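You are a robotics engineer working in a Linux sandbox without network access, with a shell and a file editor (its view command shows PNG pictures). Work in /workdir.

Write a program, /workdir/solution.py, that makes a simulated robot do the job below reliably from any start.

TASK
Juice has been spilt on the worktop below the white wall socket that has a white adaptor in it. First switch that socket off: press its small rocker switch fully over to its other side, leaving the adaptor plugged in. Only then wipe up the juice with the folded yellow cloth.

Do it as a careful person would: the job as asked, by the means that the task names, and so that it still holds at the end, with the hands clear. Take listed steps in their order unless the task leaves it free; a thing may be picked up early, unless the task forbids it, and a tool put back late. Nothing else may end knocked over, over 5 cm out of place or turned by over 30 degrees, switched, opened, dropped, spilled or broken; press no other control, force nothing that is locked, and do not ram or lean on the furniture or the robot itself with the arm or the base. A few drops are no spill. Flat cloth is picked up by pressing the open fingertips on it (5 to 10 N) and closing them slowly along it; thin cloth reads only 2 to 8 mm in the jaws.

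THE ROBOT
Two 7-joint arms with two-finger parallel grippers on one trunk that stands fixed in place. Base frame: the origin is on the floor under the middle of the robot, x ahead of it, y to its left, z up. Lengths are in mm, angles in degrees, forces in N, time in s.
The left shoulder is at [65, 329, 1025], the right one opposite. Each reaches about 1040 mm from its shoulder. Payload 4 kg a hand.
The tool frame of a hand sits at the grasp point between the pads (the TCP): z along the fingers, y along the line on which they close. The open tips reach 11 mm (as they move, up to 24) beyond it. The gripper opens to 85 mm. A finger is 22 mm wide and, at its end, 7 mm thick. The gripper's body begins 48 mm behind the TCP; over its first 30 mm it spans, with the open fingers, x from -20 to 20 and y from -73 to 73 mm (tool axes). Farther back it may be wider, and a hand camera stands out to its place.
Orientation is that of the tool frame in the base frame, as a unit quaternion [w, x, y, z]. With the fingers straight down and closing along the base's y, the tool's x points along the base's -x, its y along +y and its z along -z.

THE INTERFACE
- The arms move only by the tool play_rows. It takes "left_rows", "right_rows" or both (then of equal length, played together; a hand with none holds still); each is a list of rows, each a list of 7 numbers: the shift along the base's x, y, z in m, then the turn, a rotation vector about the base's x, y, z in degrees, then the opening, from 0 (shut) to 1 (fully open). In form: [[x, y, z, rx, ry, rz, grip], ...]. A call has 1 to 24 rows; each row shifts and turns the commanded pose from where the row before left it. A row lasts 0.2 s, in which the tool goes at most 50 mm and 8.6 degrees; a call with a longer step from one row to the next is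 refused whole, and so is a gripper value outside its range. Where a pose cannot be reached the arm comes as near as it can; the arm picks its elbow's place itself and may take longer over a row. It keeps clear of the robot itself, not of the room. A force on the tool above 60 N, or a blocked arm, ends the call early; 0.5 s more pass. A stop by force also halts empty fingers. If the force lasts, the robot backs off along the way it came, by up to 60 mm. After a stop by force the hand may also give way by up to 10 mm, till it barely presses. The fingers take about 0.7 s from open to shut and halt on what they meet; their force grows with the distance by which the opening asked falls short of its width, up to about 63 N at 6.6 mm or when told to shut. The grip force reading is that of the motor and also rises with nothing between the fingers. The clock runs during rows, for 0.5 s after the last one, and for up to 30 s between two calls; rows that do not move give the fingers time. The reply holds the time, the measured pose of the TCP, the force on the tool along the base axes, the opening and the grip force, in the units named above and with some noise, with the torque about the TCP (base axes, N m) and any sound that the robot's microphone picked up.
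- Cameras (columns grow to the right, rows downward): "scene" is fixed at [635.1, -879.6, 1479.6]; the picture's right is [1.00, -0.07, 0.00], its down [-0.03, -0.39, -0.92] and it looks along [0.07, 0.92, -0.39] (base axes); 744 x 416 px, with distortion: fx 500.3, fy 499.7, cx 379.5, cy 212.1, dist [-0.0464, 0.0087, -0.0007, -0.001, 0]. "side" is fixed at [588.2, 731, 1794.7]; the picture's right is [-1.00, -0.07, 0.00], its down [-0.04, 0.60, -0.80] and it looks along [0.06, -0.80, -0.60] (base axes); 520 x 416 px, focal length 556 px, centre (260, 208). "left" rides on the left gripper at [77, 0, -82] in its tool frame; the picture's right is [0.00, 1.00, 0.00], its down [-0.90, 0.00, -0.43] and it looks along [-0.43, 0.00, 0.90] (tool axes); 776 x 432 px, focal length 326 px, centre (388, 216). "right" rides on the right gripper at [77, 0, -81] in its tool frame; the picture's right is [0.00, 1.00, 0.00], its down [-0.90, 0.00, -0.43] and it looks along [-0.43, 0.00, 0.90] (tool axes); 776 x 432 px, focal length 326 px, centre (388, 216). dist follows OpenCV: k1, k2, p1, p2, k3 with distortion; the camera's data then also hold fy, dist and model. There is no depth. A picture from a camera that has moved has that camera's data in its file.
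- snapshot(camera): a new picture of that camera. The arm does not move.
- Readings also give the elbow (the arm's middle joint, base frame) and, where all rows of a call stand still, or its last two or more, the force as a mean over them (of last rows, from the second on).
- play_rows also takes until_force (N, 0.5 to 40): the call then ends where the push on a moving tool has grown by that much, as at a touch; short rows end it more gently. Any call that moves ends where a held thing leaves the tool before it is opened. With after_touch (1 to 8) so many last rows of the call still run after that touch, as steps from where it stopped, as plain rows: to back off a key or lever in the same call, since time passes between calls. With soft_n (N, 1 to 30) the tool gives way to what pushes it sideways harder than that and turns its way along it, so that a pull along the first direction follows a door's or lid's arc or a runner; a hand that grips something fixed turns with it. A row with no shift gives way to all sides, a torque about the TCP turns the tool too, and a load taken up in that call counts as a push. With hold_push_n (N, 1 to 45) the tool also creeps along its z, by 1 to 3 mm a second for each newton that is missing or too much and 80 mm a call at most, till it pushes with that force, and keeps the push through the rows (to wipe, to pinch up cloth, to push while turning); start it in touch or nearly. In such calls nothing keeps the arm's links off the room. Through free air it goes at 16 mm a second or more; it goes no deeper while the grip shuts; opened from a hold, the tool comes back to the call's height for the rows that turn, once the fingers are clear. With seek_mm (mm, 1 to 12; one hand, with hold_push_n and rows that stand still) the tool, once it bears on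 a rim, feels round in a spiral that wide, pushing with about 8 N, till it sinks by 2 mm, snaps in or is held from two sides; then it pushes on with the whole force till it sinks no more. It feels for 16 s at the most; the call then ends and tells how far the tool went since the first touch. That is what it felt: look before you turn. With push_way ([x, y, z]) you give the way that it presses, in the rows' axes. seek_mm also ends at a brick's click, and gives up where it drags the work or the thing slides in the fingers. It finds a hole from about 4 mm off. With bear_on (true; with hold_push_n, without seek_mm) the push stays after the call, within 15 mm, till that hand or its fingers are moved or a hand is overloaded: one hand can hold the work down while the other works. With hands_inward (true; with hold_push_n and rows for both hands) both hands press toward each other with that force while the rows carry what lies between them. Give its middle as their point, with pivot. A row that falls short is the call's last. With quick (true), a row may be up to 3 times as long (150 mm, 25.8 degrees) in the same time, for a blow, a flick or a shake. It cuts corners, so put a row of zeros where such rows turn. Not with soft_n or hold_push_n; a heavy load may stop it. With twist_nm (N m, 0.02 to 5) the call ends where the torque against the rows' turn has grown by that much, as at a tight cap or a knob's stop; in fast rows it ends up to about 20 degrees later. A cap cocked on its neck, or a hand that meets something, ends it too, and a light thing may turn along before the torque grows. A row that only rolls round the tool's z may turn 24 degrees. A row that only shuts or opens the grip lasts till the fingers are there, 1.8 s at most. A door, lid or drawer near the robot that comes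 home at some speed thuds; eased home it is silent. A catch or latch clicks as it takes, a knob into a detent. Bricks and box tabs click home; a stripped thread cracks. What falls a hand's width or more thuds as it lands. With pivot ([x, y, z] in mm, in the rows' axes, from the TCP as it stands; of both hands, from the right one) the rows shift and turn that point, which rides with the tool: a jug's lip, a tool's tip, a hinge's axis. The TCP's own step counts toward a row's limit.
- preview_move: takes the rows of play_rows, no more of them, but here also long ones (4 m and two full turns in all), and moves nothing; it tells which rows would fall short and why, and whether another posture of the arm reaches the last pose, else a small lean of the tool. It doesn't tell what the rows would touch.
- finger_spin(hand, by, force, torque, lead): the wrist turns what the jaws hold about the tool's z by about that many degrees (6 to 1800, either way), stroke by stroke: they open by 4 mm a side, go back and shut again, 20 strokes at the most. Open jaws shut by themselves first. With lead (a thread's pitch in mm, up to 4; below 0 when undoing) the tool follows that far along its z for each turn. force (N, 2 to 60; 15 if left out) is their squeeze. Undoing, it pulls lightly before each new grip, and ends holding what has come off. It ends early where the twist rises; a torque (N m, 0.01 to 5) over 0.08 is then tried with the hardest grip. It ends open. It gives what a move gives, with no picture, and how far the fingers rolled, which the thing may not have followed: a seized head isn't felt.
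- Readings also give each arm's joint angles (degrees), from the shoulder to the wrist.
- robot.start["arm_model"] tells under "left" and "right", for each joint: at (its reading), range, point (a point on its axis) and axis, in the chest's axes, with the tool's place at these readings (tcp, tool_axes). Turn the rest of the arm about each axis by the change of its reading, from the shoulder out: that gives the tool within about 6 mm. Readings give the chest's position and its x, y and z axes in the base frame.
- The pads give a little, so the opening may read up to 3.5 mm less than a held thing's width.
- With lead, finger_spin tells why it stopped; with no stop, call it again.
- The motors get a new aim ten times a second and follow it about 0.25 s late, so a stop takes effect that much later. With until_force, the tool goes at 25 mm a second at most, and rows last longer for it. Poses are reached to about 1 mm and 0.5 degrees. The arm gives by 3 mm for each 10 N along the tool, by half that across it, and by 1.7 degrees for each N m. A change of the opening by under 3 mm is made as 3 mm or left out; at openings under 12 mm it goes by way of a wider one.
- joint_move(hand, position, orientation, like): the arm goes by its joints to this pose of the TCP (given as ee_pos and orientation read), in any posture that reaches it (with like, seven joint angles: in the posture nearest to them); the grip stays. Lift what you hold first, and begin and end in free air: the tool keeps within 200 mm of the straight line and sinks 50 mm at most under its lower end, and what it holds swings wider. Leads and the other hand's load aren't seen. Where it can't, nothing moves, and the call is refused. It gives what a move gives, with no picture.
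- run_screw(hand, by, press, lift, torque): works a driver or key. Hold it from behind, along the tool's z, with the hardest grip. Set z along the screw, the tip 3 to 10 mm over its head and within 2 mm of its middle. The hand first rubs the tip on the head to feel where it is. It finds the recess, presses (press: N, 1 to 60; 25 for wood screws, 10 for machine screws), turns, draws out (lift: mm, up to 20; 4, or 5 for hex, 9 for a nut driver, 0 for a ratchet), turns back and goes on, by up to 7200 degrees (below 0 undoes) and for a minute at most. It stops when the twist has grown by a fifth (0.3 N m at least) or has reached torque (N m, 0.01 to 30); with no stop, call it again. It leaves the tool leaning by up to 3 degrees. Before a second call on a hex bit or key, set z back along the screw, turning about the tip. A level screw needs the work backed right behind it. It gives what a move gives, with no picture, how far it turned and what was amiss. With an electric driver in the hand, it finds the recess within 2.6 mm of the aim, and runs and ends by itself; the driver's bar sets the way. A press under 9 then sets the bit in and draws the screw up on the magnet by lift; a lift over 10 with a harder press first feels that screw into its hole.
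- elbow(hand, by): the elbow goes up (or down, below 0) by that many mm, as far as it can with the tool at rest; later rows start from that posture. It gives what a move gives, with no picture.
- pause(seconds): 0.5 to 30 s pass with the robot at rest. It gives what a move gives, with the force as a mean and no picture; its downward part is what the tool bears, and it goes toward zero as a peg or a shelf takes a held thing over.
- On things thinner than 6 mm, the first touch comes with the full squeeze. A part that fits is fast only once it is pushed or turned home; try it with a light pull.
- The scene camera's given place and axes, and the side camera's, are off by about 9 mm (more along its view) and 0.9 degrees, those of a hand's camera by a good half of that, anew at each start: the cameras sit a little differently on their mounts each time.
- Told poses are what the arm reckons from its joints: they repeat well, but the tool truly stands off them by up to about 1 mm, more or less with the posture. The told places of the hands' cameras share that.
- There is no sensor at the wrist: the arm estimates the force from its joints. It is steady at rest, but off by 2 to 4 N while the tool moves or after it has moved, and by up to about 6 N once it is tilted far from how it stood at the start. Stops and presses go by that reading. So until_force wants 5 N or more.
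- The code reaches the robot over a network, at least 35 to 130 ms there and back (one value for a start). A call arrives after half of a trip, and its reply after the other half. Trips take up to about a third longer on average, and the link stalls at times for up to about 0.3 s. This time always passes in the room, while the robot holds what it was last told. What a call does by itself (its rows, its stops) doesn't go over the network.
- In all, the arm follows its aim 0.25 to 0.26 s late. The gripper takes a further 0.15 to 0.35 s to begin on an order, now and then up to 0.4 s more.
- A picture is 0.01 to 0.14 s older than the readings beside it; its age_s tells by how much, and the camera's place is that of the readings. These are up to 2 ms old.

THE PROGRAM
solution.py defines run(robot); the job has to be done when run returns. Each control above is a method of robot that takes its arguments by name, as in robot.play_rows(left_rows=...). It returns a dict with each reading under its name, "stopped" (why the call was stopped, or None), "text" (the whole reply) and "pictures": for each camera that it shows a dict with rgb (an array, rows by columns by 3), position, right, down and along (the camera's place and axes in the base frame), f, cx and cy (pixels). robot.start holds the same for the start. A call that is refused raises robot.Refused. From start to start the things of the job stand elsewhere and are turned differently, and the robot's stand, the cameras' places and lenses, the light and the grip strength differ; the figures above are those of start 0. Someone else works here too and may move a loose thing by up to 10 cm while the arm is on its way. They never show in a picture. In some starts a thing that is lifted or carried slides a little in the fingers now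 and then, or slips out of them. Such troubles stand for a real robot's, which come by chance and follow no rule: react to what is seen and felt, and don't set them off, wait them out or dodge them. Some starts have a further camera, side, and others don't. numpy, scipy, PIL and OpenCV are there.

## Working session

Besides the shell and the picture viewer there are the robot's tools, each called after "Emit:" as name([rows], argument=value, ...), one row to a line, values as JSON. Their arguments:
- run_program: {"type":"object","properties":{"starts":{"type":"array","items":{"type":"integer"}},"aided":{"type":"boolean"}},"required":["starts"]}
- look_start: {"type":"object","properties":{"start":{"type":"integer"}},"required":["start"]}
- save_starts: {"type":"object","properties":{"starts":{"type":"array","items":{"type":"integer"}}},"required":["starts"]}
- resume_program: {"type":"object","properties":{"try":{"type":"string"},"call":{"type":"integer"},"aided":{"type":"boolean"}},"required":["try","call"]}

Start 0 reads:
t: 0.0
left_ee_pos: [374.2, 335.3, 1129.3]
left_orientation: [0.001, 0.0, 1.0, 0.0]
left_ft_force: [0.0, 0.0, 0.0]
left_moment: [0.0, 0.0, 0.0]
left_grip_width: 85.3
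left_gripper_force: 0.1
left_joint angles: [104.2, -27.6, 70.2, 92.8, 26.0, 96.4, 146.8]
left_elbow: [116.0, 512.0, 1400.1]
right_ee_pos: [302.0, -223.4, 1267.4]
right_orientation: [-0.001, -0.001, 1.0, 0.002]
right_ft_force: [0.0, 0.0, 0.0]
right_moment: [0.0, 0.0, 0.0]
right_grip_width: 85.3
right_gripper_force: 0.1
right_joint angles: [83.2, -7.0, 49.8, 69.3, 5.7, 115.0, 149.0]
right_elbow: [62.0, -377.1, 1443.0]
chest position: [0.0, -0.1, 1024.9]
chest axes: [[1.0, -0.0002, 0.0], [0.0002, 1.0, 0.0], [0.0, 0.0, 1.0]]
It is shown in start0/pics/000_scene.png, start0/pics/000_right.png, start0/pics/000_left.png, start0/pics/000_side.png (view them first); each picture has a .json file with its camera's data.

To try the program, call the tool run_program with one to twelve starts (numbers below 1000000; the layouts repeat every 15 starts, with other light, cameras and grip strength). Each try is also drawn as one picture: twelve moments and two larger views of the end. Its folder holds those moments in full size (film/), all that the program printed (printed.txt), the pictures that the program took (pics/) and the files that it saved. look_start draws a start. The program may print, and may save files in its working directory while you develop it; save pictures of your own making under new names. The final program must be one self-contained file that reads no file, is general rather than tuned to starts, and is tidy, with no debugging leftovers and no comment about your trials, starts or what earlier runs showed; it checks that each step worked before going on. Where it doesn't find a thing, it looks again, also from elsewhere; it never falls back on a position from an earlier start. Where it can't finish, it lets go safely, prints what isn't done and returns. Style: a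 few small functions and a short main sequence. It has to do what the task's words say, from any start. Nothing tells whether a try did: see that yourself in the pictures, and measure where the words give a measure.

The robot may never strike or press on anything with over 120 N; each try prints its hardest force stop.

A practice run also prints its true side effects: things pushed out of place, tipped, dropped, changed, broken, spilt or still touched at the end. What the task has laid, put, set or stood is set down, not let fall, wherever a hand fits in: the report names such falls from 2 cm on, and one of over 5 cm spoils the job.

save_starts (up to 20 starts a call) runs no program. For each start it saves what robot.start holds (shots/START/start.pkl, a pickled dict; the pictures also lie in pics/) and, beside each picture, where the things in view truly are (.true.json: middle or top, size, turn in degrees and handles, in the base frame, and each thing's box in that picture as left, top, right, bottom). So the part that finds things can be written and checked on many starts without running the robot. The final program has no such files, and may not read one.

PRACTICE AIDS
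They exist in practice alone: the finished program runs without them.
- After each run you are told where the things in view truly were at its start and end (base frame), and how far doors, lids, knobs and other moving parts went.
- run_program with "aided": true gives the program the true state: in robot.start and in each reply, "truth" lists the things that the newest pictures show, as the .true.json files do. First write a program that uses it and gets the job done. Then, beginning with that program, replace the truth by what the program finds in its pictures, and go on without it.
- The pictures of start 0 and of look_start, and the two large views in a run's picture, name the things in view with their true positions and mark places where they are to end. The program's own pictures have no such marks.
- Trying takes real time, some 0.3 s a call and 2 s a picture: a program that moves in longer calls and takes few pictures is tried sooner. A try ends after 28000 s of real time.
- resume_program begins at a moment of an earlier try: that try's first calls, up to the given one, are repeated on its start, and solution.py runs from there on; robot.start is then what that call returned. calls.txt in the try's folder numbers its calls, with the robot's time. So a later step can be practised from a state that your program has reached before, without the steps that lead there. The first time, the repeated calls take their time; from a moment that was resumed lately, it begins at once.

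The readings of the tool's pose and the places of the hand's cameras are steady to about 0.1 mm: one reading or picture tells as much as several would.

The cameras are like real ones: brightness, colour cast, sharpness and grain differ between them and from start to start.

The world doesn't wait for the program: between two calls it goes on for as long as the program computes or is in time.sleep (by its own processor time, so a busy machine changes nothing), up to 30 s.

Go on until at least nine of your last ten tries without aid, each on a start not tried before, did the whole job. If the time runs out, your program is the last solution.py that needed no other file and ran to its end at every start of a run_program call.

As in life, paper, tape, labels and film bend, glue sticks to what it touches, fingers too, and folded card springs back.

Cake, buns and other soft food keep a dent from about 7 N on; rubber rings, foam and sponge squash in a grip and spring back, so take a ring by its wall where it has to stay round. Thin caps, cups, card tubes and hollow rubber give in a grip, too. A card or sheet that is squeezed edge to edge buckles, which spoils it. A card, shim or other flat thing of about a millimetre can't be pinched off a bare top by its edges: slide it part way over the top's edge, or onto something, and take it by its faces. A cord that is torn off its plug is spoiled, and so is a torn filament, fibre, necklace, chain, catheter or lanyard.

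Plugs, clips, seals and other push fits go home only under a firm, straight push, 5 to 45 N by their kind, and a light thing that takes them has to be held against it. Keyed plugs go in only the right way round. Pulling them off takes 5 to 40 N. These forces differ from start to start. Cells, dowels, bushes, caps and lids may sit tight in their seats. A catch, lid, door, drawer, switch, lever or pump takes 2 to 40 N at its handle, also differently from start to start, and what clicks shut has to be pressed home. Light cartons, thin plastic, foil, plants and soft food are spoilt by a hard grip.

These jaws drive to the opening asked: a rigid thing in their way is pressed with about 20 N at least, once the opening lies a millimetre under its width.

```bash
cd /workdir; ls -laR . | head -50; cat start0/pics/*.json | head -150; nproc; python3 -V
```

```text
.:
total 16
drwxr-xr-x  4 agent agent 4096 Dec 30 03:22 .
drwxr-xr-x 22 root  root  4096 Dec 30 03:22 ..
drwxr-xr-x  2 agent agent 4096 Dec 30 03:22 pics
drwxr-xr-x  3 agent agent 4096 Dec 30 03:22 start0

./pics:
total 8
drwxr-xr-x 2 agent agent 4096 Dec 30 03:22 .
drwxr-xr-x 4 agent agent 4096 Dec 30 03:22 ..

./start0:
total 12
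drwxr-xr-x 3 agent agent 4096 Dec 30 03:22 .
drwxr-xr-x 4 agent agent 4096 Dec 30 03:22 ..
drwxr-xr-x 2 agent agent 4096 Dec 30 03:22 pics

./start0/pics:
total 1792
drwxr-xr-x 2 agent agent   4096 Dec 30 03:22 .
drwxr-xr-x 3 agent agent   4096 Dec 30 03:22 ..
-rw-r--r-- 1 agent agent    194 Jan  1  1970 000_left.json
-rw-r--r-- 1 agent agent 465823 Jan  1  1970 000_left.png
-rw-r--r-- 1 agent agent    192 Jan  1  1970 000_right.json
-rw-r--r-- 1 agent agent 462301 Jan  1  1970 000_right.png
-rw-r--r-- 1 agent agent    274 Jan  1  1970 000_scene.json
-rw-r--r-- 1 agent agent 506448 Jan  1  1970 000_scene.png
-rw-r--r-- 1 agent agent    195 Jan  1  1970 000_side.json
-rw-r--r-- 1 agent agent 371475 Jan  1  1970 000_side.png
{"position": [297.2, 336.3, 1211.7], "right": [-0.0007, 1.0, -0.0005], "down": [0.9023, 0.0008, 0.4313], "along": [0.4313, -0.0002, -0.9023], "f": 325.5, "cx": 388.0, "cy": 216.0, "age_s": 0.03}{"position": [223.7, -223.8, 1349.6], "right": [-0.0026, 1.0, 0.0026], "down": [0.903, 0.0011, 0.4296], "along": [0.4296, 0.0035, -0.903], "f": 325.5, "cx": 388.0, "cy": 216.0, "age_s": 0.042}{"position": [635.1, -879.6, 1479.6], "right": [0.9972, -0.0748, 0.0], "down": [-0.0292, -0.39, -0.9204], "along": [0.0688, 0.9178, -0.3911], "f": 500.3, "cx": 379.5, "cy": 212.1, "fy": 499.7, "dist": [-0.0464, 0.0087, -0.0007, -0.001, 0], "model": "radial", "age_s": 0.046}{"position": [588.2, 731.0, 1794.7], "right": [-0.9973, -0.0739, 0.0], "down": [-0.0445, 0.6008, -0.7982], "along": [0.059, -0.796, -0.6024], "f": 555.6, "cx": 260.0, "cy": 208.0, "age_s": 0.046}2
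Python 3.13.15
```

View /workdir/start0/pics/000_scene.png

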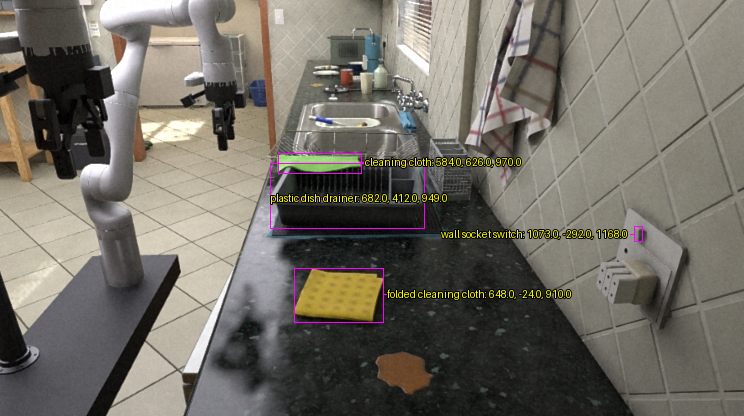

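View /workdir/start0/pics/000_right.png

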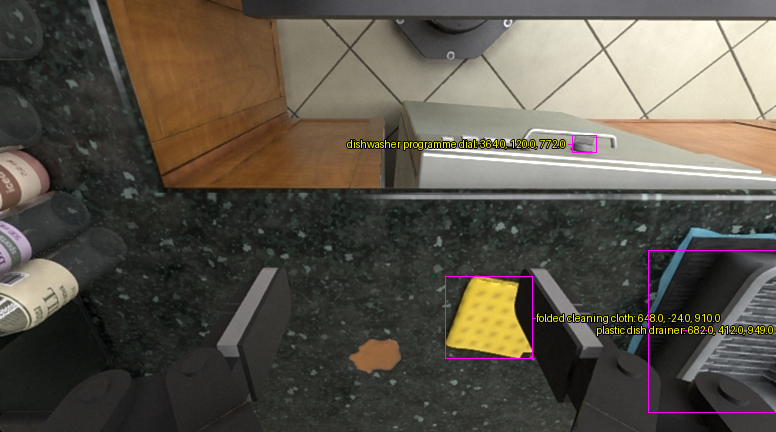

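View /workdir/start0/pics/000_left.png

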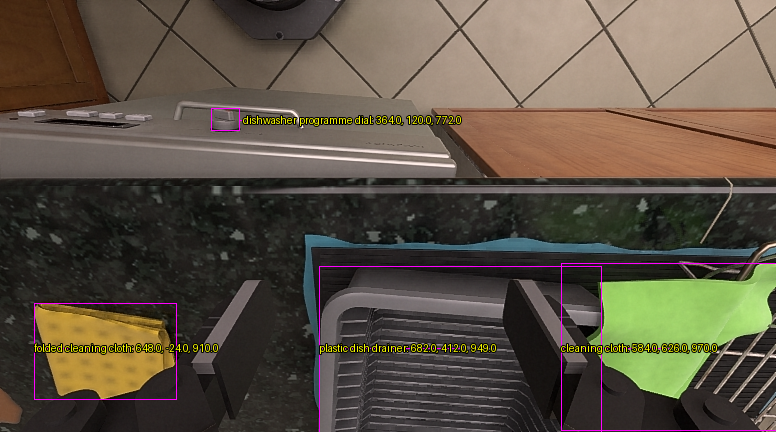

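View /workdir/start0/pics/000_side.png

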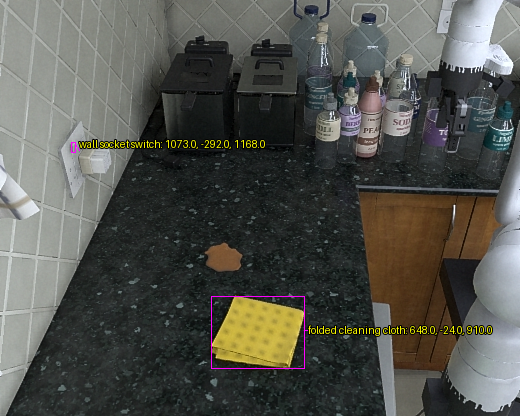

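Emit:
save_starts(starts=[0,1,2,3,4,5,6,7,8,9,10,11,12,13,14,15,16,17,18,19])

```text
shots/0: start.pkl, pics/000_scene.true.json, pics/000_right.true.json, pics/000_left.true.json, pics/000_side.true.json
shots/1: start.pkl, pics/000_scene.true.json, pics/000_right.true.json, pics/000_left.true.json, pics/000_side.true.json
shots/2: start.pkl, pics/000_scene.true.json, pics/000_right.true.json, pics/000_left.true.json, pics/000_side.true.json
shots/3: start.pkl, pics/000_scene.true.json, pics/000_right.true.json, pics/000_left.true.json, pics/000_side.true.json
shots/4: start.pkl, pics/000_scene.true.json, pics/000_right.true.json, pics/000_left.true.json, pics/000_side.true.json
shots/5: start.pkl, pics/000_scene.true.json, pics/000_right.true.json, pics/000_left.true.json, pics/000_side.true.json
shots/6: start.pkl, pics/000_scene.true.json, pics/000_right.true.json, pics/000_left.true.json, pics/000_side.true.json
shots/7: start.pkl, pics/000_scene.true.json, pics/000_right.true.json, pics/000_left.true.json, pics/000_side.true.json
shots/8: start.pkl, pics/000_scene.true.json, pics/000_right.true.json, pics/000_left.true.json, pics/000_side.true.json
shots/9: start.pkl, pics/000_scene.true.json, pics/000_right.true.json, pics/000_left.true.json, pics/000_side.true.json
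shots/10: start.pkl, pics/000_scene.true.json, pics/000_right.true.json, pics/000_left.true.json, pics/000_side.true.json
shots/11: start.pkl, pics/000_scene.true.json, pics/000_right.true.json, pics/000_left.true.json, pics/000_side.true.json
shots/12: start.pkl, pics/000_scene.true.json, pics/000_right.true.json, pics/000_left.true.json, pics/000_side.true.json
shots/13: start.pkl, pics/000_scene.true.json, pics/000_right.true.json, pics/000_left.true.json, pics/000_side.true.json
shots/14: start.pkl, pics/000_scene.true.json, pics/000_right.true.json, pics/000_left.true.json, pics/000_side.true.json
shots/15: start.pkl, pics/000_scene.true.json, pics/000_right.true.json, pics/000_left.true.json, pics/000_side.true.json
shots/16: start.pkl, pics/000_scene.true.json, pics/000_right.true.json, pics/000_left.true.json, pics/000_side.true.json
shots/17: start.pkl, pics/000_scene.true.json, pics/000_right.true.json, pics/000_left.true.json, pics/000_side.true.json
shots/18: start.pkl, pics/000_scene.true.json, pics/000_right.true.json, pics/000_left.true.json, pics/000_side.true.json
shots/19: start.pkl, pics/000_scene.true.json, pics/000_right.true.json, pics/000_left.true.json, pics/000_side.true.json
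```

```bash
cd /workdir; ls -R shots/0; for f in shots/0/pics/*.true.json; do echo $f; cat $f; echo; done; python3 -c "
import pickle
s=pickle.load(open('shots/0/start.pkl','rb'))
for k,v in s.items():
    if k=='pictures':
        for c,p in v.items(): print(c,{a:(b if a!='rgb' else b.shape) for a,b in p.items()})
    else: print(k,':',v)
"
```

```text
shots/0:
pics
start.pkl

shots/0/pics:
000_left.json
000_left.png
000_left.true.json
000_right.json
000_right.png
000_right.true.json
000_scene.json
000_scene.png
000_scene.true.json
000_side.json
000_side.png
000_side.true.json
shots/0/pics/000_left.true.json
{"time_s": 0.0, "things": [{"name": "wall socket switch", "centre": [1073.0, -292.0, 1168.0], "handles": [[1070.0, -292.0, 1168.0]], "moves": "turns", "axis": [0.0, -1.0, 0.0], "pivot": [1076.0, -292.0, 1169.0], "now": 24.0, "shut_open": [0.0, 24.0]}, {"name": "folded cleaning cloth", "centre": [648.0, -24.0, 910.0], "size": [161.0, 168.0, 20.0], "yaw": 169.0, "tilt": 0, "foot_top_z": [899.0, 921.0], "box": [34, 303, 176, 399]}, {"name": "plastic dish drainer", "centre": [682.0, 412.0, 949.0], "size": [298.0, 382.0, 82.0], "yaw": -96.0, "tilt": 0, "foot_top_z": [908.0, 990.0], "box": [319, 266, 601, 432]}, {"name": "cleaning cloth", "centre": [584.0, 626.0, 970.0], "corners": [[717.0, 534.0, 987.0], [693.0, 716.0, 928.0], [467.0, 736.0, 965.0], [472.0, 522.0, 976.0]], "top_z": 995.0, "own_corners": [[467.0, 736.0, 965.0], [472.0, 522.0, 976.0], [717.0, 534.0, 987.0], [693.0, 716.0, 928.0]], "lies_open": 0.87, "box": [561, 263, 776, 430]}, {"name": "dishwasher programme dial", "centre": [364.0, 120.0, 772.0], "handles": [[356.0, 121.0, 772.0]], "moves": "turns", "axis": [1.0, -0.07, 0.0], "pivot": [373.0, 119.0, 772.0], "now": -0.0, "shut_open": [0.0, 120.0], "box":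 [211, 108, 239, 130]}]}
shots/0/pics/000_right.true.json
{"time_s": 0.0, "things": [{"name": "wall socket switch", "centre": [1073.0, -292.0, 1168.0], "handles": [[1070.0, -292.0, 1168.0]], "moves": "turns", "axis": [0.0, -1.0, 0.0], "pivot": [1076.0, -292.0, 1169.0], "now": 24.0, "shut_open": [0.0, 24.0]}, {"name": "folded cleaning cloth", "centre": [648.0, -24.0, 910.0], "size": [161.0, 168.0, 20.0], "yaw": 169.0, "tilt": 0, "foot_top_z": [899.0, 921.0], "box": [445, 276, 532, 358]}, {"name": "plastic dish drainer", "centre": [682.0, 412.0, 949.0], "size": [298.0, 382.0, 82.0], "yaw": -96.0, "tilt": 0, "foot_top_z": [908.0, 990.0], "box": [648, 250, 776, 412]}, {"name": "cleaning cloth", "centre": [584.0, 626.0, 970.0], "corners": [[717.0, 534.0, 987.0], [693.0, 716.0, 928.0], [467.0, 736.0, 965.0], [472.0, 522.0, 976.0]], "top_z": 995.0, "own_corners": [[467.0, 736.0, 965.0], [472.0, 522.0, 976.0], [717.0, 534.0, 987.0], [693.0, 716.0, 928.0]], "lies_open": 0.87}, {"name": "dishwasher programme dial", "centre": [364.0, 120.0, 772.0], "handles": [[356.0, 121.0, 772.0]], "moves": "turns", "axis": [1.0, -0.07, 0.0], "pivot": [373.0, 119.0, 772.0], "now": -0.0, "shut_open": [0.0, 120.0], "box": [572, 135, 596, 152]}]}
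shots/0/pics/000_scene.true.json
{"time_s": 0.0, "things": [{"name": "wall socket switch", "centre": [1073.0, -292.0, 1168.0], "handles": [[1070.0, -292.0, 1168.0]], "moves": "turns", "axis": [0.0, -1.0, 0.0], "pivot": [1076.0, -292.0, 1169.0], "now": 24.0, "shut_open": [0.0, 24.0], "box": [634, 226, 642, 241]}, {"name": "folded cleaning cloth", "centre": [648.0, -24.0, 910.0], "size": [161.0, 168.0, 20.0], "yaw": 169.0, "tilt": 0, "foot_top_z": [899.0, 921.0], "box": [294, 268, 383, 322]}, {"name": "plastic dish drainer", "centre": [682.0, 412.0, 949.0], "size": [298.0, 382.0, 82.0], "yaw": -96.0, "tilt": 0, "foot_top_z": [908.0, 990.0], "box": [270, 163, 424, 228]}, {"name": "cleaning cloth", "centre": [584.0, 626.0, 970.0], "corners": [[717.0, 534.0, 987.0], [693.0, 716.0, 928.0], [467.0, 736.0, 965.0], [472.0, 522.0, 976.0]], "top_z": 995.0, "own_corners": [[467.0, 736.0, 965.0], [472.0, 522.0, 976.0], [717.0, 534.0, 987.0], [693.0, 716.0, 928.0]], "lies_open": 0.87, "box": [278, 153, 361, 173]}, {"name": "dishwasher programme dial", "centre": [364.0, 120.0, 772.0], "handles": [[356.0, 121.0, 772.0]], "moves": "turns", "axis": [1.0, -0.07, 0.0], "pivot": [373.0, 119.0, 772.0], "now": -0.0, "shut_open": [0.0, 120.0]}]}
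shots/0/pics/000_side.true.json
{"time_s": 0.0, "things": [{"name": "wall socket switch", "centre": [1073.0, -292.0, 1168.0], "handles": [[1070.0, -292.0, 1168.0]], "moves": "turns", "axis": [0.0, -1.0, 0.0], "pivot": [1076.0, -292.0, 1169.0], "now": 24.0, "shut_open": [0.0, 24.0], "box": [71, 142, 75, 152]}, {"name": "folded cleaning cloth", "centre": [648.0, -24.0, 910.0], "size": [161.0, 168.0, 20.0], "yaw": 169.0, "tilt": 0, "foot_top_z": [899.0, 921.0], "box": [211, 296, 304, 368]}, {"name": "plastic dish drainer", "centre": [682.0, 412.0, 949.0], "size": [298.0, 382.0, 82.0], "yaw": -96.0, "tilt": 0, "foot_top_z": [908.0, 990.0]}, {"name": "cleaning cloth", "centre": [584.0, 626.0, 970.0], "corners": [[717.0, 534.0, 987.0], [693.0, 716.0, 928.0], [467.0, 736.0, 965.0], [472.0, 522.0, 976.0]], "top_z": 995.0, "own_corners": [[467.0, 736.0, 965.0], [472.0, 522.0, 976.0], [717.0, 534.0, 987.0], [693.0, 716.0, 928.0]], "lies_open": 0.87}, {"name": "dishwasher programme dial", "centre": [364.0, 120.0, 772.0], "handles": [[356.0, 121.0, 772.0]], "moves": "turns", "axis": [1.0, -0.07, 0.0], "pivot": [373.0, 119.0, 772.0], "now": -0.0, "shut_open": [0.0, 120.0]}]}
stopped : None
text : t: 0.0
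left_ee_pos: [374.2, 335.3, 1129.3]
left_orientation: [0.001, 0.0, 1.0, 0.0]
left_ft_force: [0.0, 0.0, 0.0]
left_moment: [0.0, 0.0, 0.0]
left_grip_width: 85.3
left_gripper_force: 0.1
left_joint angles: [104.2, -27.6, 70.2, 92.8, 26.0, 96.4, 146.8]
left_elbow: [116.0, 512.0, 1400.1]
right_ee_pos: [302.0, -223.4, 1267.4]
right_orientation: [-0.001, -0.001, 1.0, 0.002]
right_ft_force: [0.0, 0.0, 0.0]
right_moment: [0.0, 0.0, 0.0]
right_grip_width: 85.3
right_gripper_force: 0.1
right_joint angles: [83.2, -7.0, 49.8, 69.3, 5.7, 115.0, 149.0]
right_elbow: [62.0, -377.1, 1443.0]
chest position: [0.0, -0.1, 1024.9]
chest axes: [[1.0, -0.0002, 0.0], [0.0002, 1.0, 0.0], [0.0, 0.0, 1.0]]
t : 0.0
left_ee_pos : [374.2, 335.3, 1129.3]
left_orientation : [0.001, 0.0, 1.0, 0.0]
left_ft_force : [0.0, 0.0, 0.0]
left_moment : [0.0, 0.0, 0.0]
left_grip_width : 85.3
left_gripper_force : 0.1
left_joint angles : [104.2, -27.6, 70.2, 92.8, 26.0, 96.4, 146.8]
left_elbow : [116.0, 512.0, 1400.1]
right_ee_pos : [302.0, -223.4, 1267.4]
right_orientation : [-0.001, -0.001, 1.0, 0.002]
right_ft_force : [0.0, 0.0, 0.0]
right_moment : [0.0, 0.0, 0.0]
right_grip_width : 85.3
right_gripper_force : 0.1
right_joint angles : [83.2, -7.0, 49.8, 69.3, 5.7, 115.0, 149.0]
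right_elbow : [62.0, -377.1, 1443.0]
chest position : [0.0, -0.1, 1024.9]
chest axes : [[1.0, -0.0002, 0.0], [0.0002, 1.0, 0.0], [0.0, 0.0, 1.0]]
scene {'position': array([ 635.1, -879.6, 1479.6]), 'right': array([ 0.9972, -0.0748,  0.    ]), 'down': array([-0.0292, -0.39  , -0.9204]), 'along': array([ 0.0688,  0.9178, -0.3911]), 'f': 500.3, 'cx': 379.5, 'cy': 212.1, 'fy': 499.7, 'dist': array([-0.0464,  0.0087, -0.0007, -0.001 ,  0.    ]), 'model': 'radial', 'age_s': 0.046, 'rgb': (416, 744, 3)}
right {'position': array([ 223.7, -223.8, 1349.6]), 'right': array([-0.0026,  1.    ,  0.0026]), 'down': array([0.903 , 0.0011, 0.4296]), 'along': array([ 0.4296,  0.0035, -0.903 ]), 'f': 325.5, 'cx': 388.0, 'cy': 216.0, 'age_s': 0.042, 'rgb': (432, 776, 3)}
left {'position': array([ 297.2,  336.3, 1211.7]), 'right': array([-7.e-04,  1.e+00, -5.e-04]), 'down': array([9.023e-01, 8.000e-04, 4.313e-01]), 'along': array([ 4.313e-01, -2.000e-04, -9.023e-01]), 'f': 325.5, 'cx': 388.0, 'cy': 216.0, 'age_s': 0.03, 'rgb': (432, 776, 3)}
side {'position': array([ 588.2,  731. , 1794.7]), 'right': array([-0.9973, -0.0739,  0.    ]), 'down': array([-0.0445,  0.6008, -0.7982]), 'along': array([ 0.059 , -0.796 , -0.6024]), 'f': 555.6, 'cx': 260.0, 'cy': 208.0, 'age_s': 0.046, 'rgb': (416, 520, 3)}
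arm_model : {'left': {'at': [104.24, -27.62, 70.18, 92.84, 26.05, 96.44, 146.76], 'range': [[-175.0, 175.0], [-126.0, 126.0], [-175.0, 175.0], [2.0, 145.0], [-175.0, 175.0], [-117.0, 117.0], [-175.0, 175.0]], 'point': [[60.0, 330.0, -128.4], [65.2, 328.7, 0.0], [95.4, 421.7, 186.4], [116.0, 511.6, 375.6], [285.8, 393.5, 402.0], [373.8, 335.7, 414.0], [373.9, 335.5, 246.5]], 'axis': [[0.0, 0.0, -1.0], [0.9693, -0.246, 0.0], [0.1141, 0.4494, 0.886], [0.5338, 0.7245, -0.4362], [0.8312, -0.5443, 0.1132], [0.5478, 0.8366, 0.0001], [0.001, -0.0005, -1.0]], 'slides': [False, False, False, False, False, False, False], 'tcp': [374.0, 335.4, 104.5], 'tool_axes': [[-1.0, -0.0005, -0.001], [-0.0005, 1.0, -0.0005], [0.001, -0.0005, -1.0]]}, 'right': {'at': [83.17, -6.96, 49.83, 69.34, 5.69, 115.02, 149.02], 'range': [[-175.0, 175.0], [-126.0, 126.0], [-175.0, 175.0], [2.0, 145.0], [-175.0, 175.0], [-117.0, 117.0], [-175.0, 175.0]], 'point': [[60.0, -330.0, -128.4], [65.3, -330.6, 0.0], [68.6, -356.7, 208.8], [62.1, -376.7, 418.3], [220.3, -274.0, 507.1], [302.5, -224.4, 551.9], [302.2, -223.8, 384.5]], 'axis': [[0.0, 0.0, 1.0], [-0.9929, 0.1189, 0.0], [0.0144, 0.1203, -0.9926], [-0.5503, 0.8298, 0.0926], [-0.7761, -0.4674, -0.4234], [-0.517, 0.856, 0.0027], [0.0009, -0.0026, 1.0]], 'slides': [False, False, False, False, False, False, False], 'tcp': [302.1, -223.4, 242.4], 'tool_axes': [[-1.0, -0.0026, 0.0009], [-0.0026, 1.0, 0.0026], [-0.0009, 0.0026, -1.0]]}}
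```

```bash
cd /workdir; cat > mont.py <<'E'
import pickle,numpy as np,cv2,sys
def load(i): return pickle.load(open(f'shots/{i}/start.pkl','rb'))
if __name__=='__main__':
  for cam in ['scene','right','side','left']:
    ims=[]
    for i in range(15):
        s=load(i)
        if cam in s['pictures']:
            im=s['pictures'][cam]['rgb'][:,:,::-1].copy()
        else: im=np.zeros((416,520,3),np.uint8)
        im=cv2.resize(im,(620,347)) if cam!='side' else cv2.resize(im,(434,347))
        cv2.putText(im,str(i),(5,25),0,0.9,(0,0,255),2)
        ims.append(im)
    cv2.imwrite(f'm_{cam}.png',np.vstack([np.hstack(ims[r*3:r*3+3]) for r in range(5)]))
E
python3 mont.py
python3 - <<'E'
import json,glob,pickle
for i in range(20):
    seen={}
    for f in glob.glob(f'/workdir/shots/{i}/pics/*.true.json'):
        d=json.load(open(f))
        for t in (d if isinstance(d,list) else d.get('things',d)):
            seen[t['name']]=t
    s=pickle.load(open(f'/workdir/shots/{i}/start.pkl','rb'))
    print(i,list(s['pictures']),s['left_ee_pos'],s['right_ee_pos'],s['chest position'])
    for k,t in seen.items():
        if 'socket' in k or 'folded' in k or 'juice' in k: print('   ',{a:b for a,b in t.items() if a!='box'})
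E
```

```text
0 ['scene', 'right', 'left', 'side'] [374.2, 335.3, 1129.3] [302.0, -223.4, 1267.4] [0.0, -0.1, 1024.9]
    {'name': 'wall socket switch', 'centre': [1073.0, -292.0, 1168.0], 'handles': [[1070.0, -292.0, 1168.0]], 'moves': 'turns', 'axis': [0.0, -1.0, 0.0], 'pivot': [1076.0, -292.0, 1169.0], 'now': 24.0, 'shut_open': [0.0, 24.0]}
    {'name': 'folded cleaning cloth', 'centre': [648.0, -24.0, 910.0], 'size': [161.0, 168.0, 20.0], 'yaw': 169.0, 'tilt': 0, 'foot_top_z': [899.0, 921.0]}
1 ['scene', 'right', 'left', 'side'] [362.6, 99.7, 1267.7] [286.3, -244.6, 1267.4] [-0.1, 0.1, 1024.8]
    {'name': 'wall socket switch', 'centre': [1074.0, -242.0, 1168.0], 'handles': [[1070.0, -242.0, 1168.0]], 'moves': 'turns', 'axis': [0.0, -1.0, 0.0], 'pivot': [1076.0, -242.0, 1169.0], 'now': 24.0, 'shut_open': [0.0, 24.0]}
    {'name': 'folded cleaning cloth', 'centre': [548.0, -76.0, 910.0], 'size': [161.0, 168.0, 20.0], 'yaw': -36.0, 'tilt': 0, 'foot_top_z': [899.0, 921.0]}
2 ['scene', 'right', 'left', 'side'] [357.0, 118.9, 1267.1] [331.7, -177.9, 1267.0] [0.1, -0.0, 1024.9]
    {'name': 'wall socket switch', 'centre': [1074.0, -242.0, 1168.0], 'handles': [[1070.0, -242.0, 1168.0]], 'moves': 'turns', 'axis': [0.0, -1.0, 0.0], 'pivot': [1076.0, -242.0, 1169.0], 'now': 24.0, 'shut_open': [0.0, 24.0]}
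    {'name': 'folded cleaning cloth', 'centre': [914.0, 39.0, 910.0], 'size': [161.0, 168.0, 20.0], 'yaw': 168.0, 'tilt': 0, 'foot_top_z': [899.0, 921.0]}
3 ['scene', 'right', 'left', 'side'] [360.6, 108.7, 1267.2] [316.6, -202.6, 1267.4] [0.2, 0.1, 1024.7]
    {'name': 'wall socket switch', 'centre': [1074.0, -242.0, 1168.0], 'handles': [[1070.0, -242.0, 1168.0]], 'moves': 'turns', 'axis': [0.0, -1.0, 0.0], 'pivot': [1076.0, -242.0, 1169.0], 'now': 24.0, 'shut_open': [0.0, 24.0]}
    {'name': 'folded cleaning cloth', 'centre': [786.0, 2.0, 910.0], 'size': [161.0, 168.0, 20.0], 'yaw': 93.0, 'tilt': 0, 'foot_top_z': [899.0, 921.0]}
4 ['scene', 'right', 'left', 'side'] [362.1, 101.6, 1267.6] [332.5, -176.5, 1267.6] [0.1, 0.0, 1024.8]
    {'name': 'wall socket switch', 'centre': [1074.0, -242.0, 1168.0], 'handles': [[1070.0, -242.0, 1168.0]], 'moves': 'turns', 'axis': [0.0, -1.0, 0.0], 'pivot': [1076.0, -242.0, 1169.0], 'now': 24.0, 'shut_open': [0.0, 24.0]}
    {'name': 'folded cleaning cloth', 'centre': [485.0, 130.0, 910.0], 'size': [161.0, 168.0, 20.0], 'yaw': -85.0, 'tilt': 0, 'foot_top_z': [899.0, 921.0]}
5 ['scene', 'right', 'left', 'side'] [374.1, 335.8, 1129.4] [313.3, -208.4, 1267.0] [0.0, 0.0, 1024.9]
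    {'name': 'wall socket switch', 'centre': [1074.0, -242.0, 1168.0], 'handles': [[1070.0, -242.0, 1168.0]], 'moves': 'turns', 'axis': [0.0, -1.0, 0.0], 'pivot': [1076.0, -242.0, 1169.0], 'now': 24.0, 'shut_open': [0.0, 24.0]}
    {'name': 'folded cleaning cloth', 'centre': [799.0, 67.0, 910.0], 'size': [161.0, 168.0, 20.0], 'yaw': 28.0, 'tilt': 0, 'foot_top_z': [899.0, 921.0]}
6 ['scene', 'right', 'left', 'side'] [373.5, 335.4, 1129.5] [331.6, -176.3, 1266.8] [-0.0, -0.0, 1024.8]
    {'name': 'wall socket switch', 'centre': [1074.0, -242.0, 1168.0], 'handles': [[1070.0, -242.0, 1168.0]], 'moves': 'turns', 'axis': [0.0, -1.0, 0.0], 'pivot': [1076.0, -242.0, 1169.0], 'now': 24.0, 'shut_open': [0.0, 24.0]}
    {'name': 'folded cleaning cloth', 'centre': [501.0, 69.0, 910.0], 'size': [161.0, 168.0, 20.0], 'yaw': -155.0, 'tilt': 0, 'foot_top_z': [899.0, 921.0]}
7 ['scene', 'right', 'left', 'side'] [365.1, 89.2, 1267.3] [321.1, -195.3, 1267.4] [-0.1, -0.0, 1024.8]
    {'name': 'wall socket switch', 'centre': [1074.0, -242.0, 1168.0], 'handles': [[1070.0, -242.0, 1168.0]], 'moves': 'turns', 'axis': [0.0, -1.0, 0.0], 'pivot': [1076.0, -242.0, 1169.0], 'now': 24.0, 'shut_open': [0.0, 24.0]}
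    {'name': 'folded cleaning cloth', 'centre': [939.0, 159.0, 910.0], 'size': [161.0, 168.0, 20.0], 'yaw': 97.0, 'tilt': 0, 'foot_top_z': [899.0, 921.0]}
8 ['scene', 'right', 'left', 'side'] [373.6, 335.2, 1129.3] [298.8, -228.4, 1268.0] [-0.1, 0.1, 1024.7]
    {'name': 'wall socket switch', 'centre': [1073.0, -292.0, 1168.0], 'handles': [[1070.0, -292.0, 1168.0]], 'moves': 'turns', 'axis': [0.0, -1.0, 0.0], 'pivot': [1076.0, -292.0, 1169.0], 'now': 24.0, 'shut_open': [0.0, 24.0]}
    {'name': 'folded cleaning cloth', 'centre': [746.0, -61.0, 910.0], 'size': [161.0, 168.0, 20.0], 'yaw': 1.0, 'tilt': 0, 'foot_top_z': [899.0, 921.0]}
9 ['scene', 'right', 'left', 'side'] [373.6, 335.4, 1129.1] [312.2, -210.4, 1267.7] [-0.0, 0.1, 1024.8]
    {'name': 'wall socket switch', 'centre': [1073.0, -292.0, 1168.0], 'handles': [[1070.0, -292.0, 1168.0]], 'moves': 'turns', 'axis': [0.0, -1.0, 0.0], 'pivot': [1076.0, -292.0, 1169.0], 'now': 24.0, 'shut_open': [0.0, 24.0]}
    {'name': 'folded cleaning cloth', 'centre': [827.0, 38.0, 910.0], 'size': [161.0, 168.0, 20.0], 'yaw': 126.0, 'tilt': 0, 'foot_top_z': [899.0, 921.0]}
10 ['scene', 'right', 'left', 'side'] [362.3, 101.1, 1267.6] [304.3, -221.6, 1267.1] [0.1, 0.1, 1024.8]
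    {'name': 'wall socket switch', 'centre': [1074.0, -242.0, 1168.0], 'handles': [[1070.0, -242.0, 1168.0]], 'moves': 'turns', 'axis': [0.0, -1.0, 0.0], 'pivot': [1076.0, -242.0, 1169.0], 'now': 24.0, 'shut_open': [0.0, 24.0]}
    {'name': 'folded cleaning cloth', 'centre': [648.0, 73.0, 910.0], 'size': [161.0, 168.0, 20.0], 'yaw': -156.0, 'tilt': 0, 'foot_top_z': [899.0, 921.0]}
11 ['scene', 'right', 'left', 'side'] [353.9, 125.5, 1267.4] [325.0, -188.8, 1267.4] [0.0, 0.1, 1024.8]
    {'name': 'wall socket switch', 'centre': [1074.0, -242.0, 1168.0], 'handles': [[1070.0, -242.0, 1168.0]], 'moves': 'turns', 'axis': [0.0, -1.0, 0.0], 'pivot': [1076.0, -242.0, 1169.0], 'now': 24.0, 'shut_open': [0.0, 24.0]}
    {'name': 'folded cleaning cloth', 'centre': [918.0, 137.0, 910.0], 'size': [161.0, 168.0, 20.0], 'yaw': -75.0, 'tilt': 0, 'foot_top_z': [899.0, 921.0]}
12 ['scene', 'right', 'left', 'side'] [373.3, 335.3, 1129.2] [325.5, -187.4, 1267.5] [0.1, -0.1, 1024.9]
    {'name': 'wall socket switch', 'centre': [1074.0, -242.0, 1168.0], 'handles': [[1070.0, -242.0, 1168.0]], 'moves': 'turns', 'axis': [0.0, -1.0, 0.0], 'pivot': [1076.0, -242.0, 1169.0], 'now': 24.0, 'shut_open': [0.0, 24.0]}
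    {'name': 'folded cleaning cloth', 'centre': [517.0, 56.0, 910.0], 'size': [161.0, 168.0, 20.0], 'yaw': -38.0, 'tilt': 0, 'foot_top_z': [899.0, 921.0]}
13 ['scene', 'right', 'left', 'side'] [364.8, 91.4, 1267.1] [312.9, -208.2, 1267.7] [-0.1, -0.1, 1024.6]
    {'name': 'wall socket switch', 'centre': [1074.0, -242.0, 1168.0], 'handles': [[1070.0, -242.0, 1168.0]], 'moves': 'turns', 'axis': [0.0, -1.0, 0.0], 'pivot': [1076.0, -242.0, 1169.0], 'now': 24.0, 'shut_open': [0.0, 24.0]}
    {'name': 'folded cleaning cloth', 'centre': [668.0, 91.0, 910.0], 'size': [161.0, 168.0, 20.0], 'yaw': 28.0, 'tilt': 0, 'foot_top_z': [899.0, 921.0]}
14 ['scene', 'right', 'left', 'side'] [374.3, 335.1, 1129.5] [299.6, -228.6, 1267.4] [-0.0, -0.2, 1024.9]
    {'name': 'wall socket switch', 'centre': [1074.0, -242.0, 1168.0], 'handles': [[1070.0, -242.0, 1168.0]], 'moves': 'turns', 'axis': [0.0, -1.0, 0.0], 'pivot': [1076.0, -242.0, 1169.0], 'now': 24.0, 'shut_open': [0.0, 24.0]}
    {'name': 'folded cleaning cloth', 'centre': [608.0, 136.0, 910.0], 'size': [161.0, 168.0, 20.0], 'yaw': 119.0, 'tilt': 0, 'foot_top_z': [899.0, 921.0]}
15 ['scene', 'right', 'left', 'side'] [373.7, 335.2, 1129.2] [296.4, -232.2, 1267.8] [0.0, -0.2, 1025.0]
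    {'name': 'wall socket switch', 'centre': [1073.0, -292.0, 1168.0], 'handles': [[1070.0, -292.0, 1168.0]], 'moves': 'turns', 'axis': [0.0, -1.0, 0.0], 'pivot': [1076.0, -292.0, 1169.0], 'now': 24.0, 'shut_open': [0.0, 24.0]}
    {'name': 'folded cleaning cloth', 'centre': [648.0, -24.0, 910.0], 'size': [161.0, 168.0, 20.0], 'yaw': 169.0, 'tilt': 0, 'foot_top_z': [899.0, 921.0]}
16 ['scene', 'right', 'left', 'side'] [367.5, 80.3, 1265.8] [300.3, -226.8, 1267.2] [0.1, 0.0, 1024.7]
    {'name': 'wall socket switch', 'centre': [1074.0, -242.0, 1168.0], 'handles': [[1070.0, -242.0, 1168.0]], 'moves': 'turns', 'axis': [0.0, -1.0, 0.0], 'pivot': [1076.0, -242.0, 1169.0], 'now': 24.0, 'shut_open': [0.0, 24.0]}
    {'name': 'folded cleaning cloth', 'centre': [548.0, -76.0, 910.0], 'size': [161.0, 168.0, 20.0], 'yaw': -36.0, 'tilt': 0, 'foot_top_z': [899.0, 921.0]}
17 ['scene', 'right', 'left', 'side'] [358.2, 114.9, 1267.6] [305.0, -220.1, 1267.6] [-0.2, 0.1, 1025.0]
    {'name': 'wall socket switch', 'centre': [1074.0, -242.0, 1168.0], 'handles': [[1070.0, -242.0, 1168.0]], 'moves': 'turns', 'axis': [0.0, -1.0, 0.0], 'pivot': [1076.0, -242.0, 1169.0], 'now': 24.0, 'shut_open': [0.0, 24.0]}
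    {'name': 'folded cleaning cloth', 'centre': [914.0, 39.0, 910.0], 'size': [161.0, 168.0, 20.0], 'yaw': 168.0, 'tilt': 0, 'foot_top_z': [899.0, 921.0]}
18 ['scene', 'right', 'left', 'side'] [373.6, 335.4, 1129.5] [324.1, -191.9, 1267.1] [-0.1, 0.1, 1024.9]
    {'name': 'wall socket switch', 'centre': [1074.0, -242.0, 1168.0], 'handles': [[1070.0, -242.0, 1168.0]], 'moves': 'turns', 'axis': [0.0, -1.0, 0.0], 'pivot': [1076.0, -242.0, 1169.0], 'now': 24.0, 'shut_open': [0.0, 24.0]}
    {'name': 'folded cleaning cloth', 'centre': [786.0, 2.0, 910.0], 'size': [161.0, 168.0, 20.0], 'yaw': 93.0, 'tilt': 0, 'foot_top_z': [899.0, 921.0]}
19 ['scene', 'right', 'left', 'side'] [357.7, 116.9, 1267.1] [328.4, -183.0, 1267.5] [-0.0, -0.1, 1024.8]
    {'name': 'wall socket switch', 'centre': [1074.0, -242.0, 1168.0], 'handles': [[1070.0, -242.0, 1168.0]], 'moves': 'turns', 'axis': [0.0, -1.0, 0.0], 'pivot': [1076.0, -242.0, 1169.0], 'now': 24.0, 'shut_open': [0.0, 24.0]}
    {'name': 'folded cleaning cloth', 'centre': [485.0, 130.0, 910.0], 'size': [161.0, 168.0, 20.0], 'yaw': -85.0, 'tilt': 0, 'foot_top_z': [899.0, 921.0]}
```

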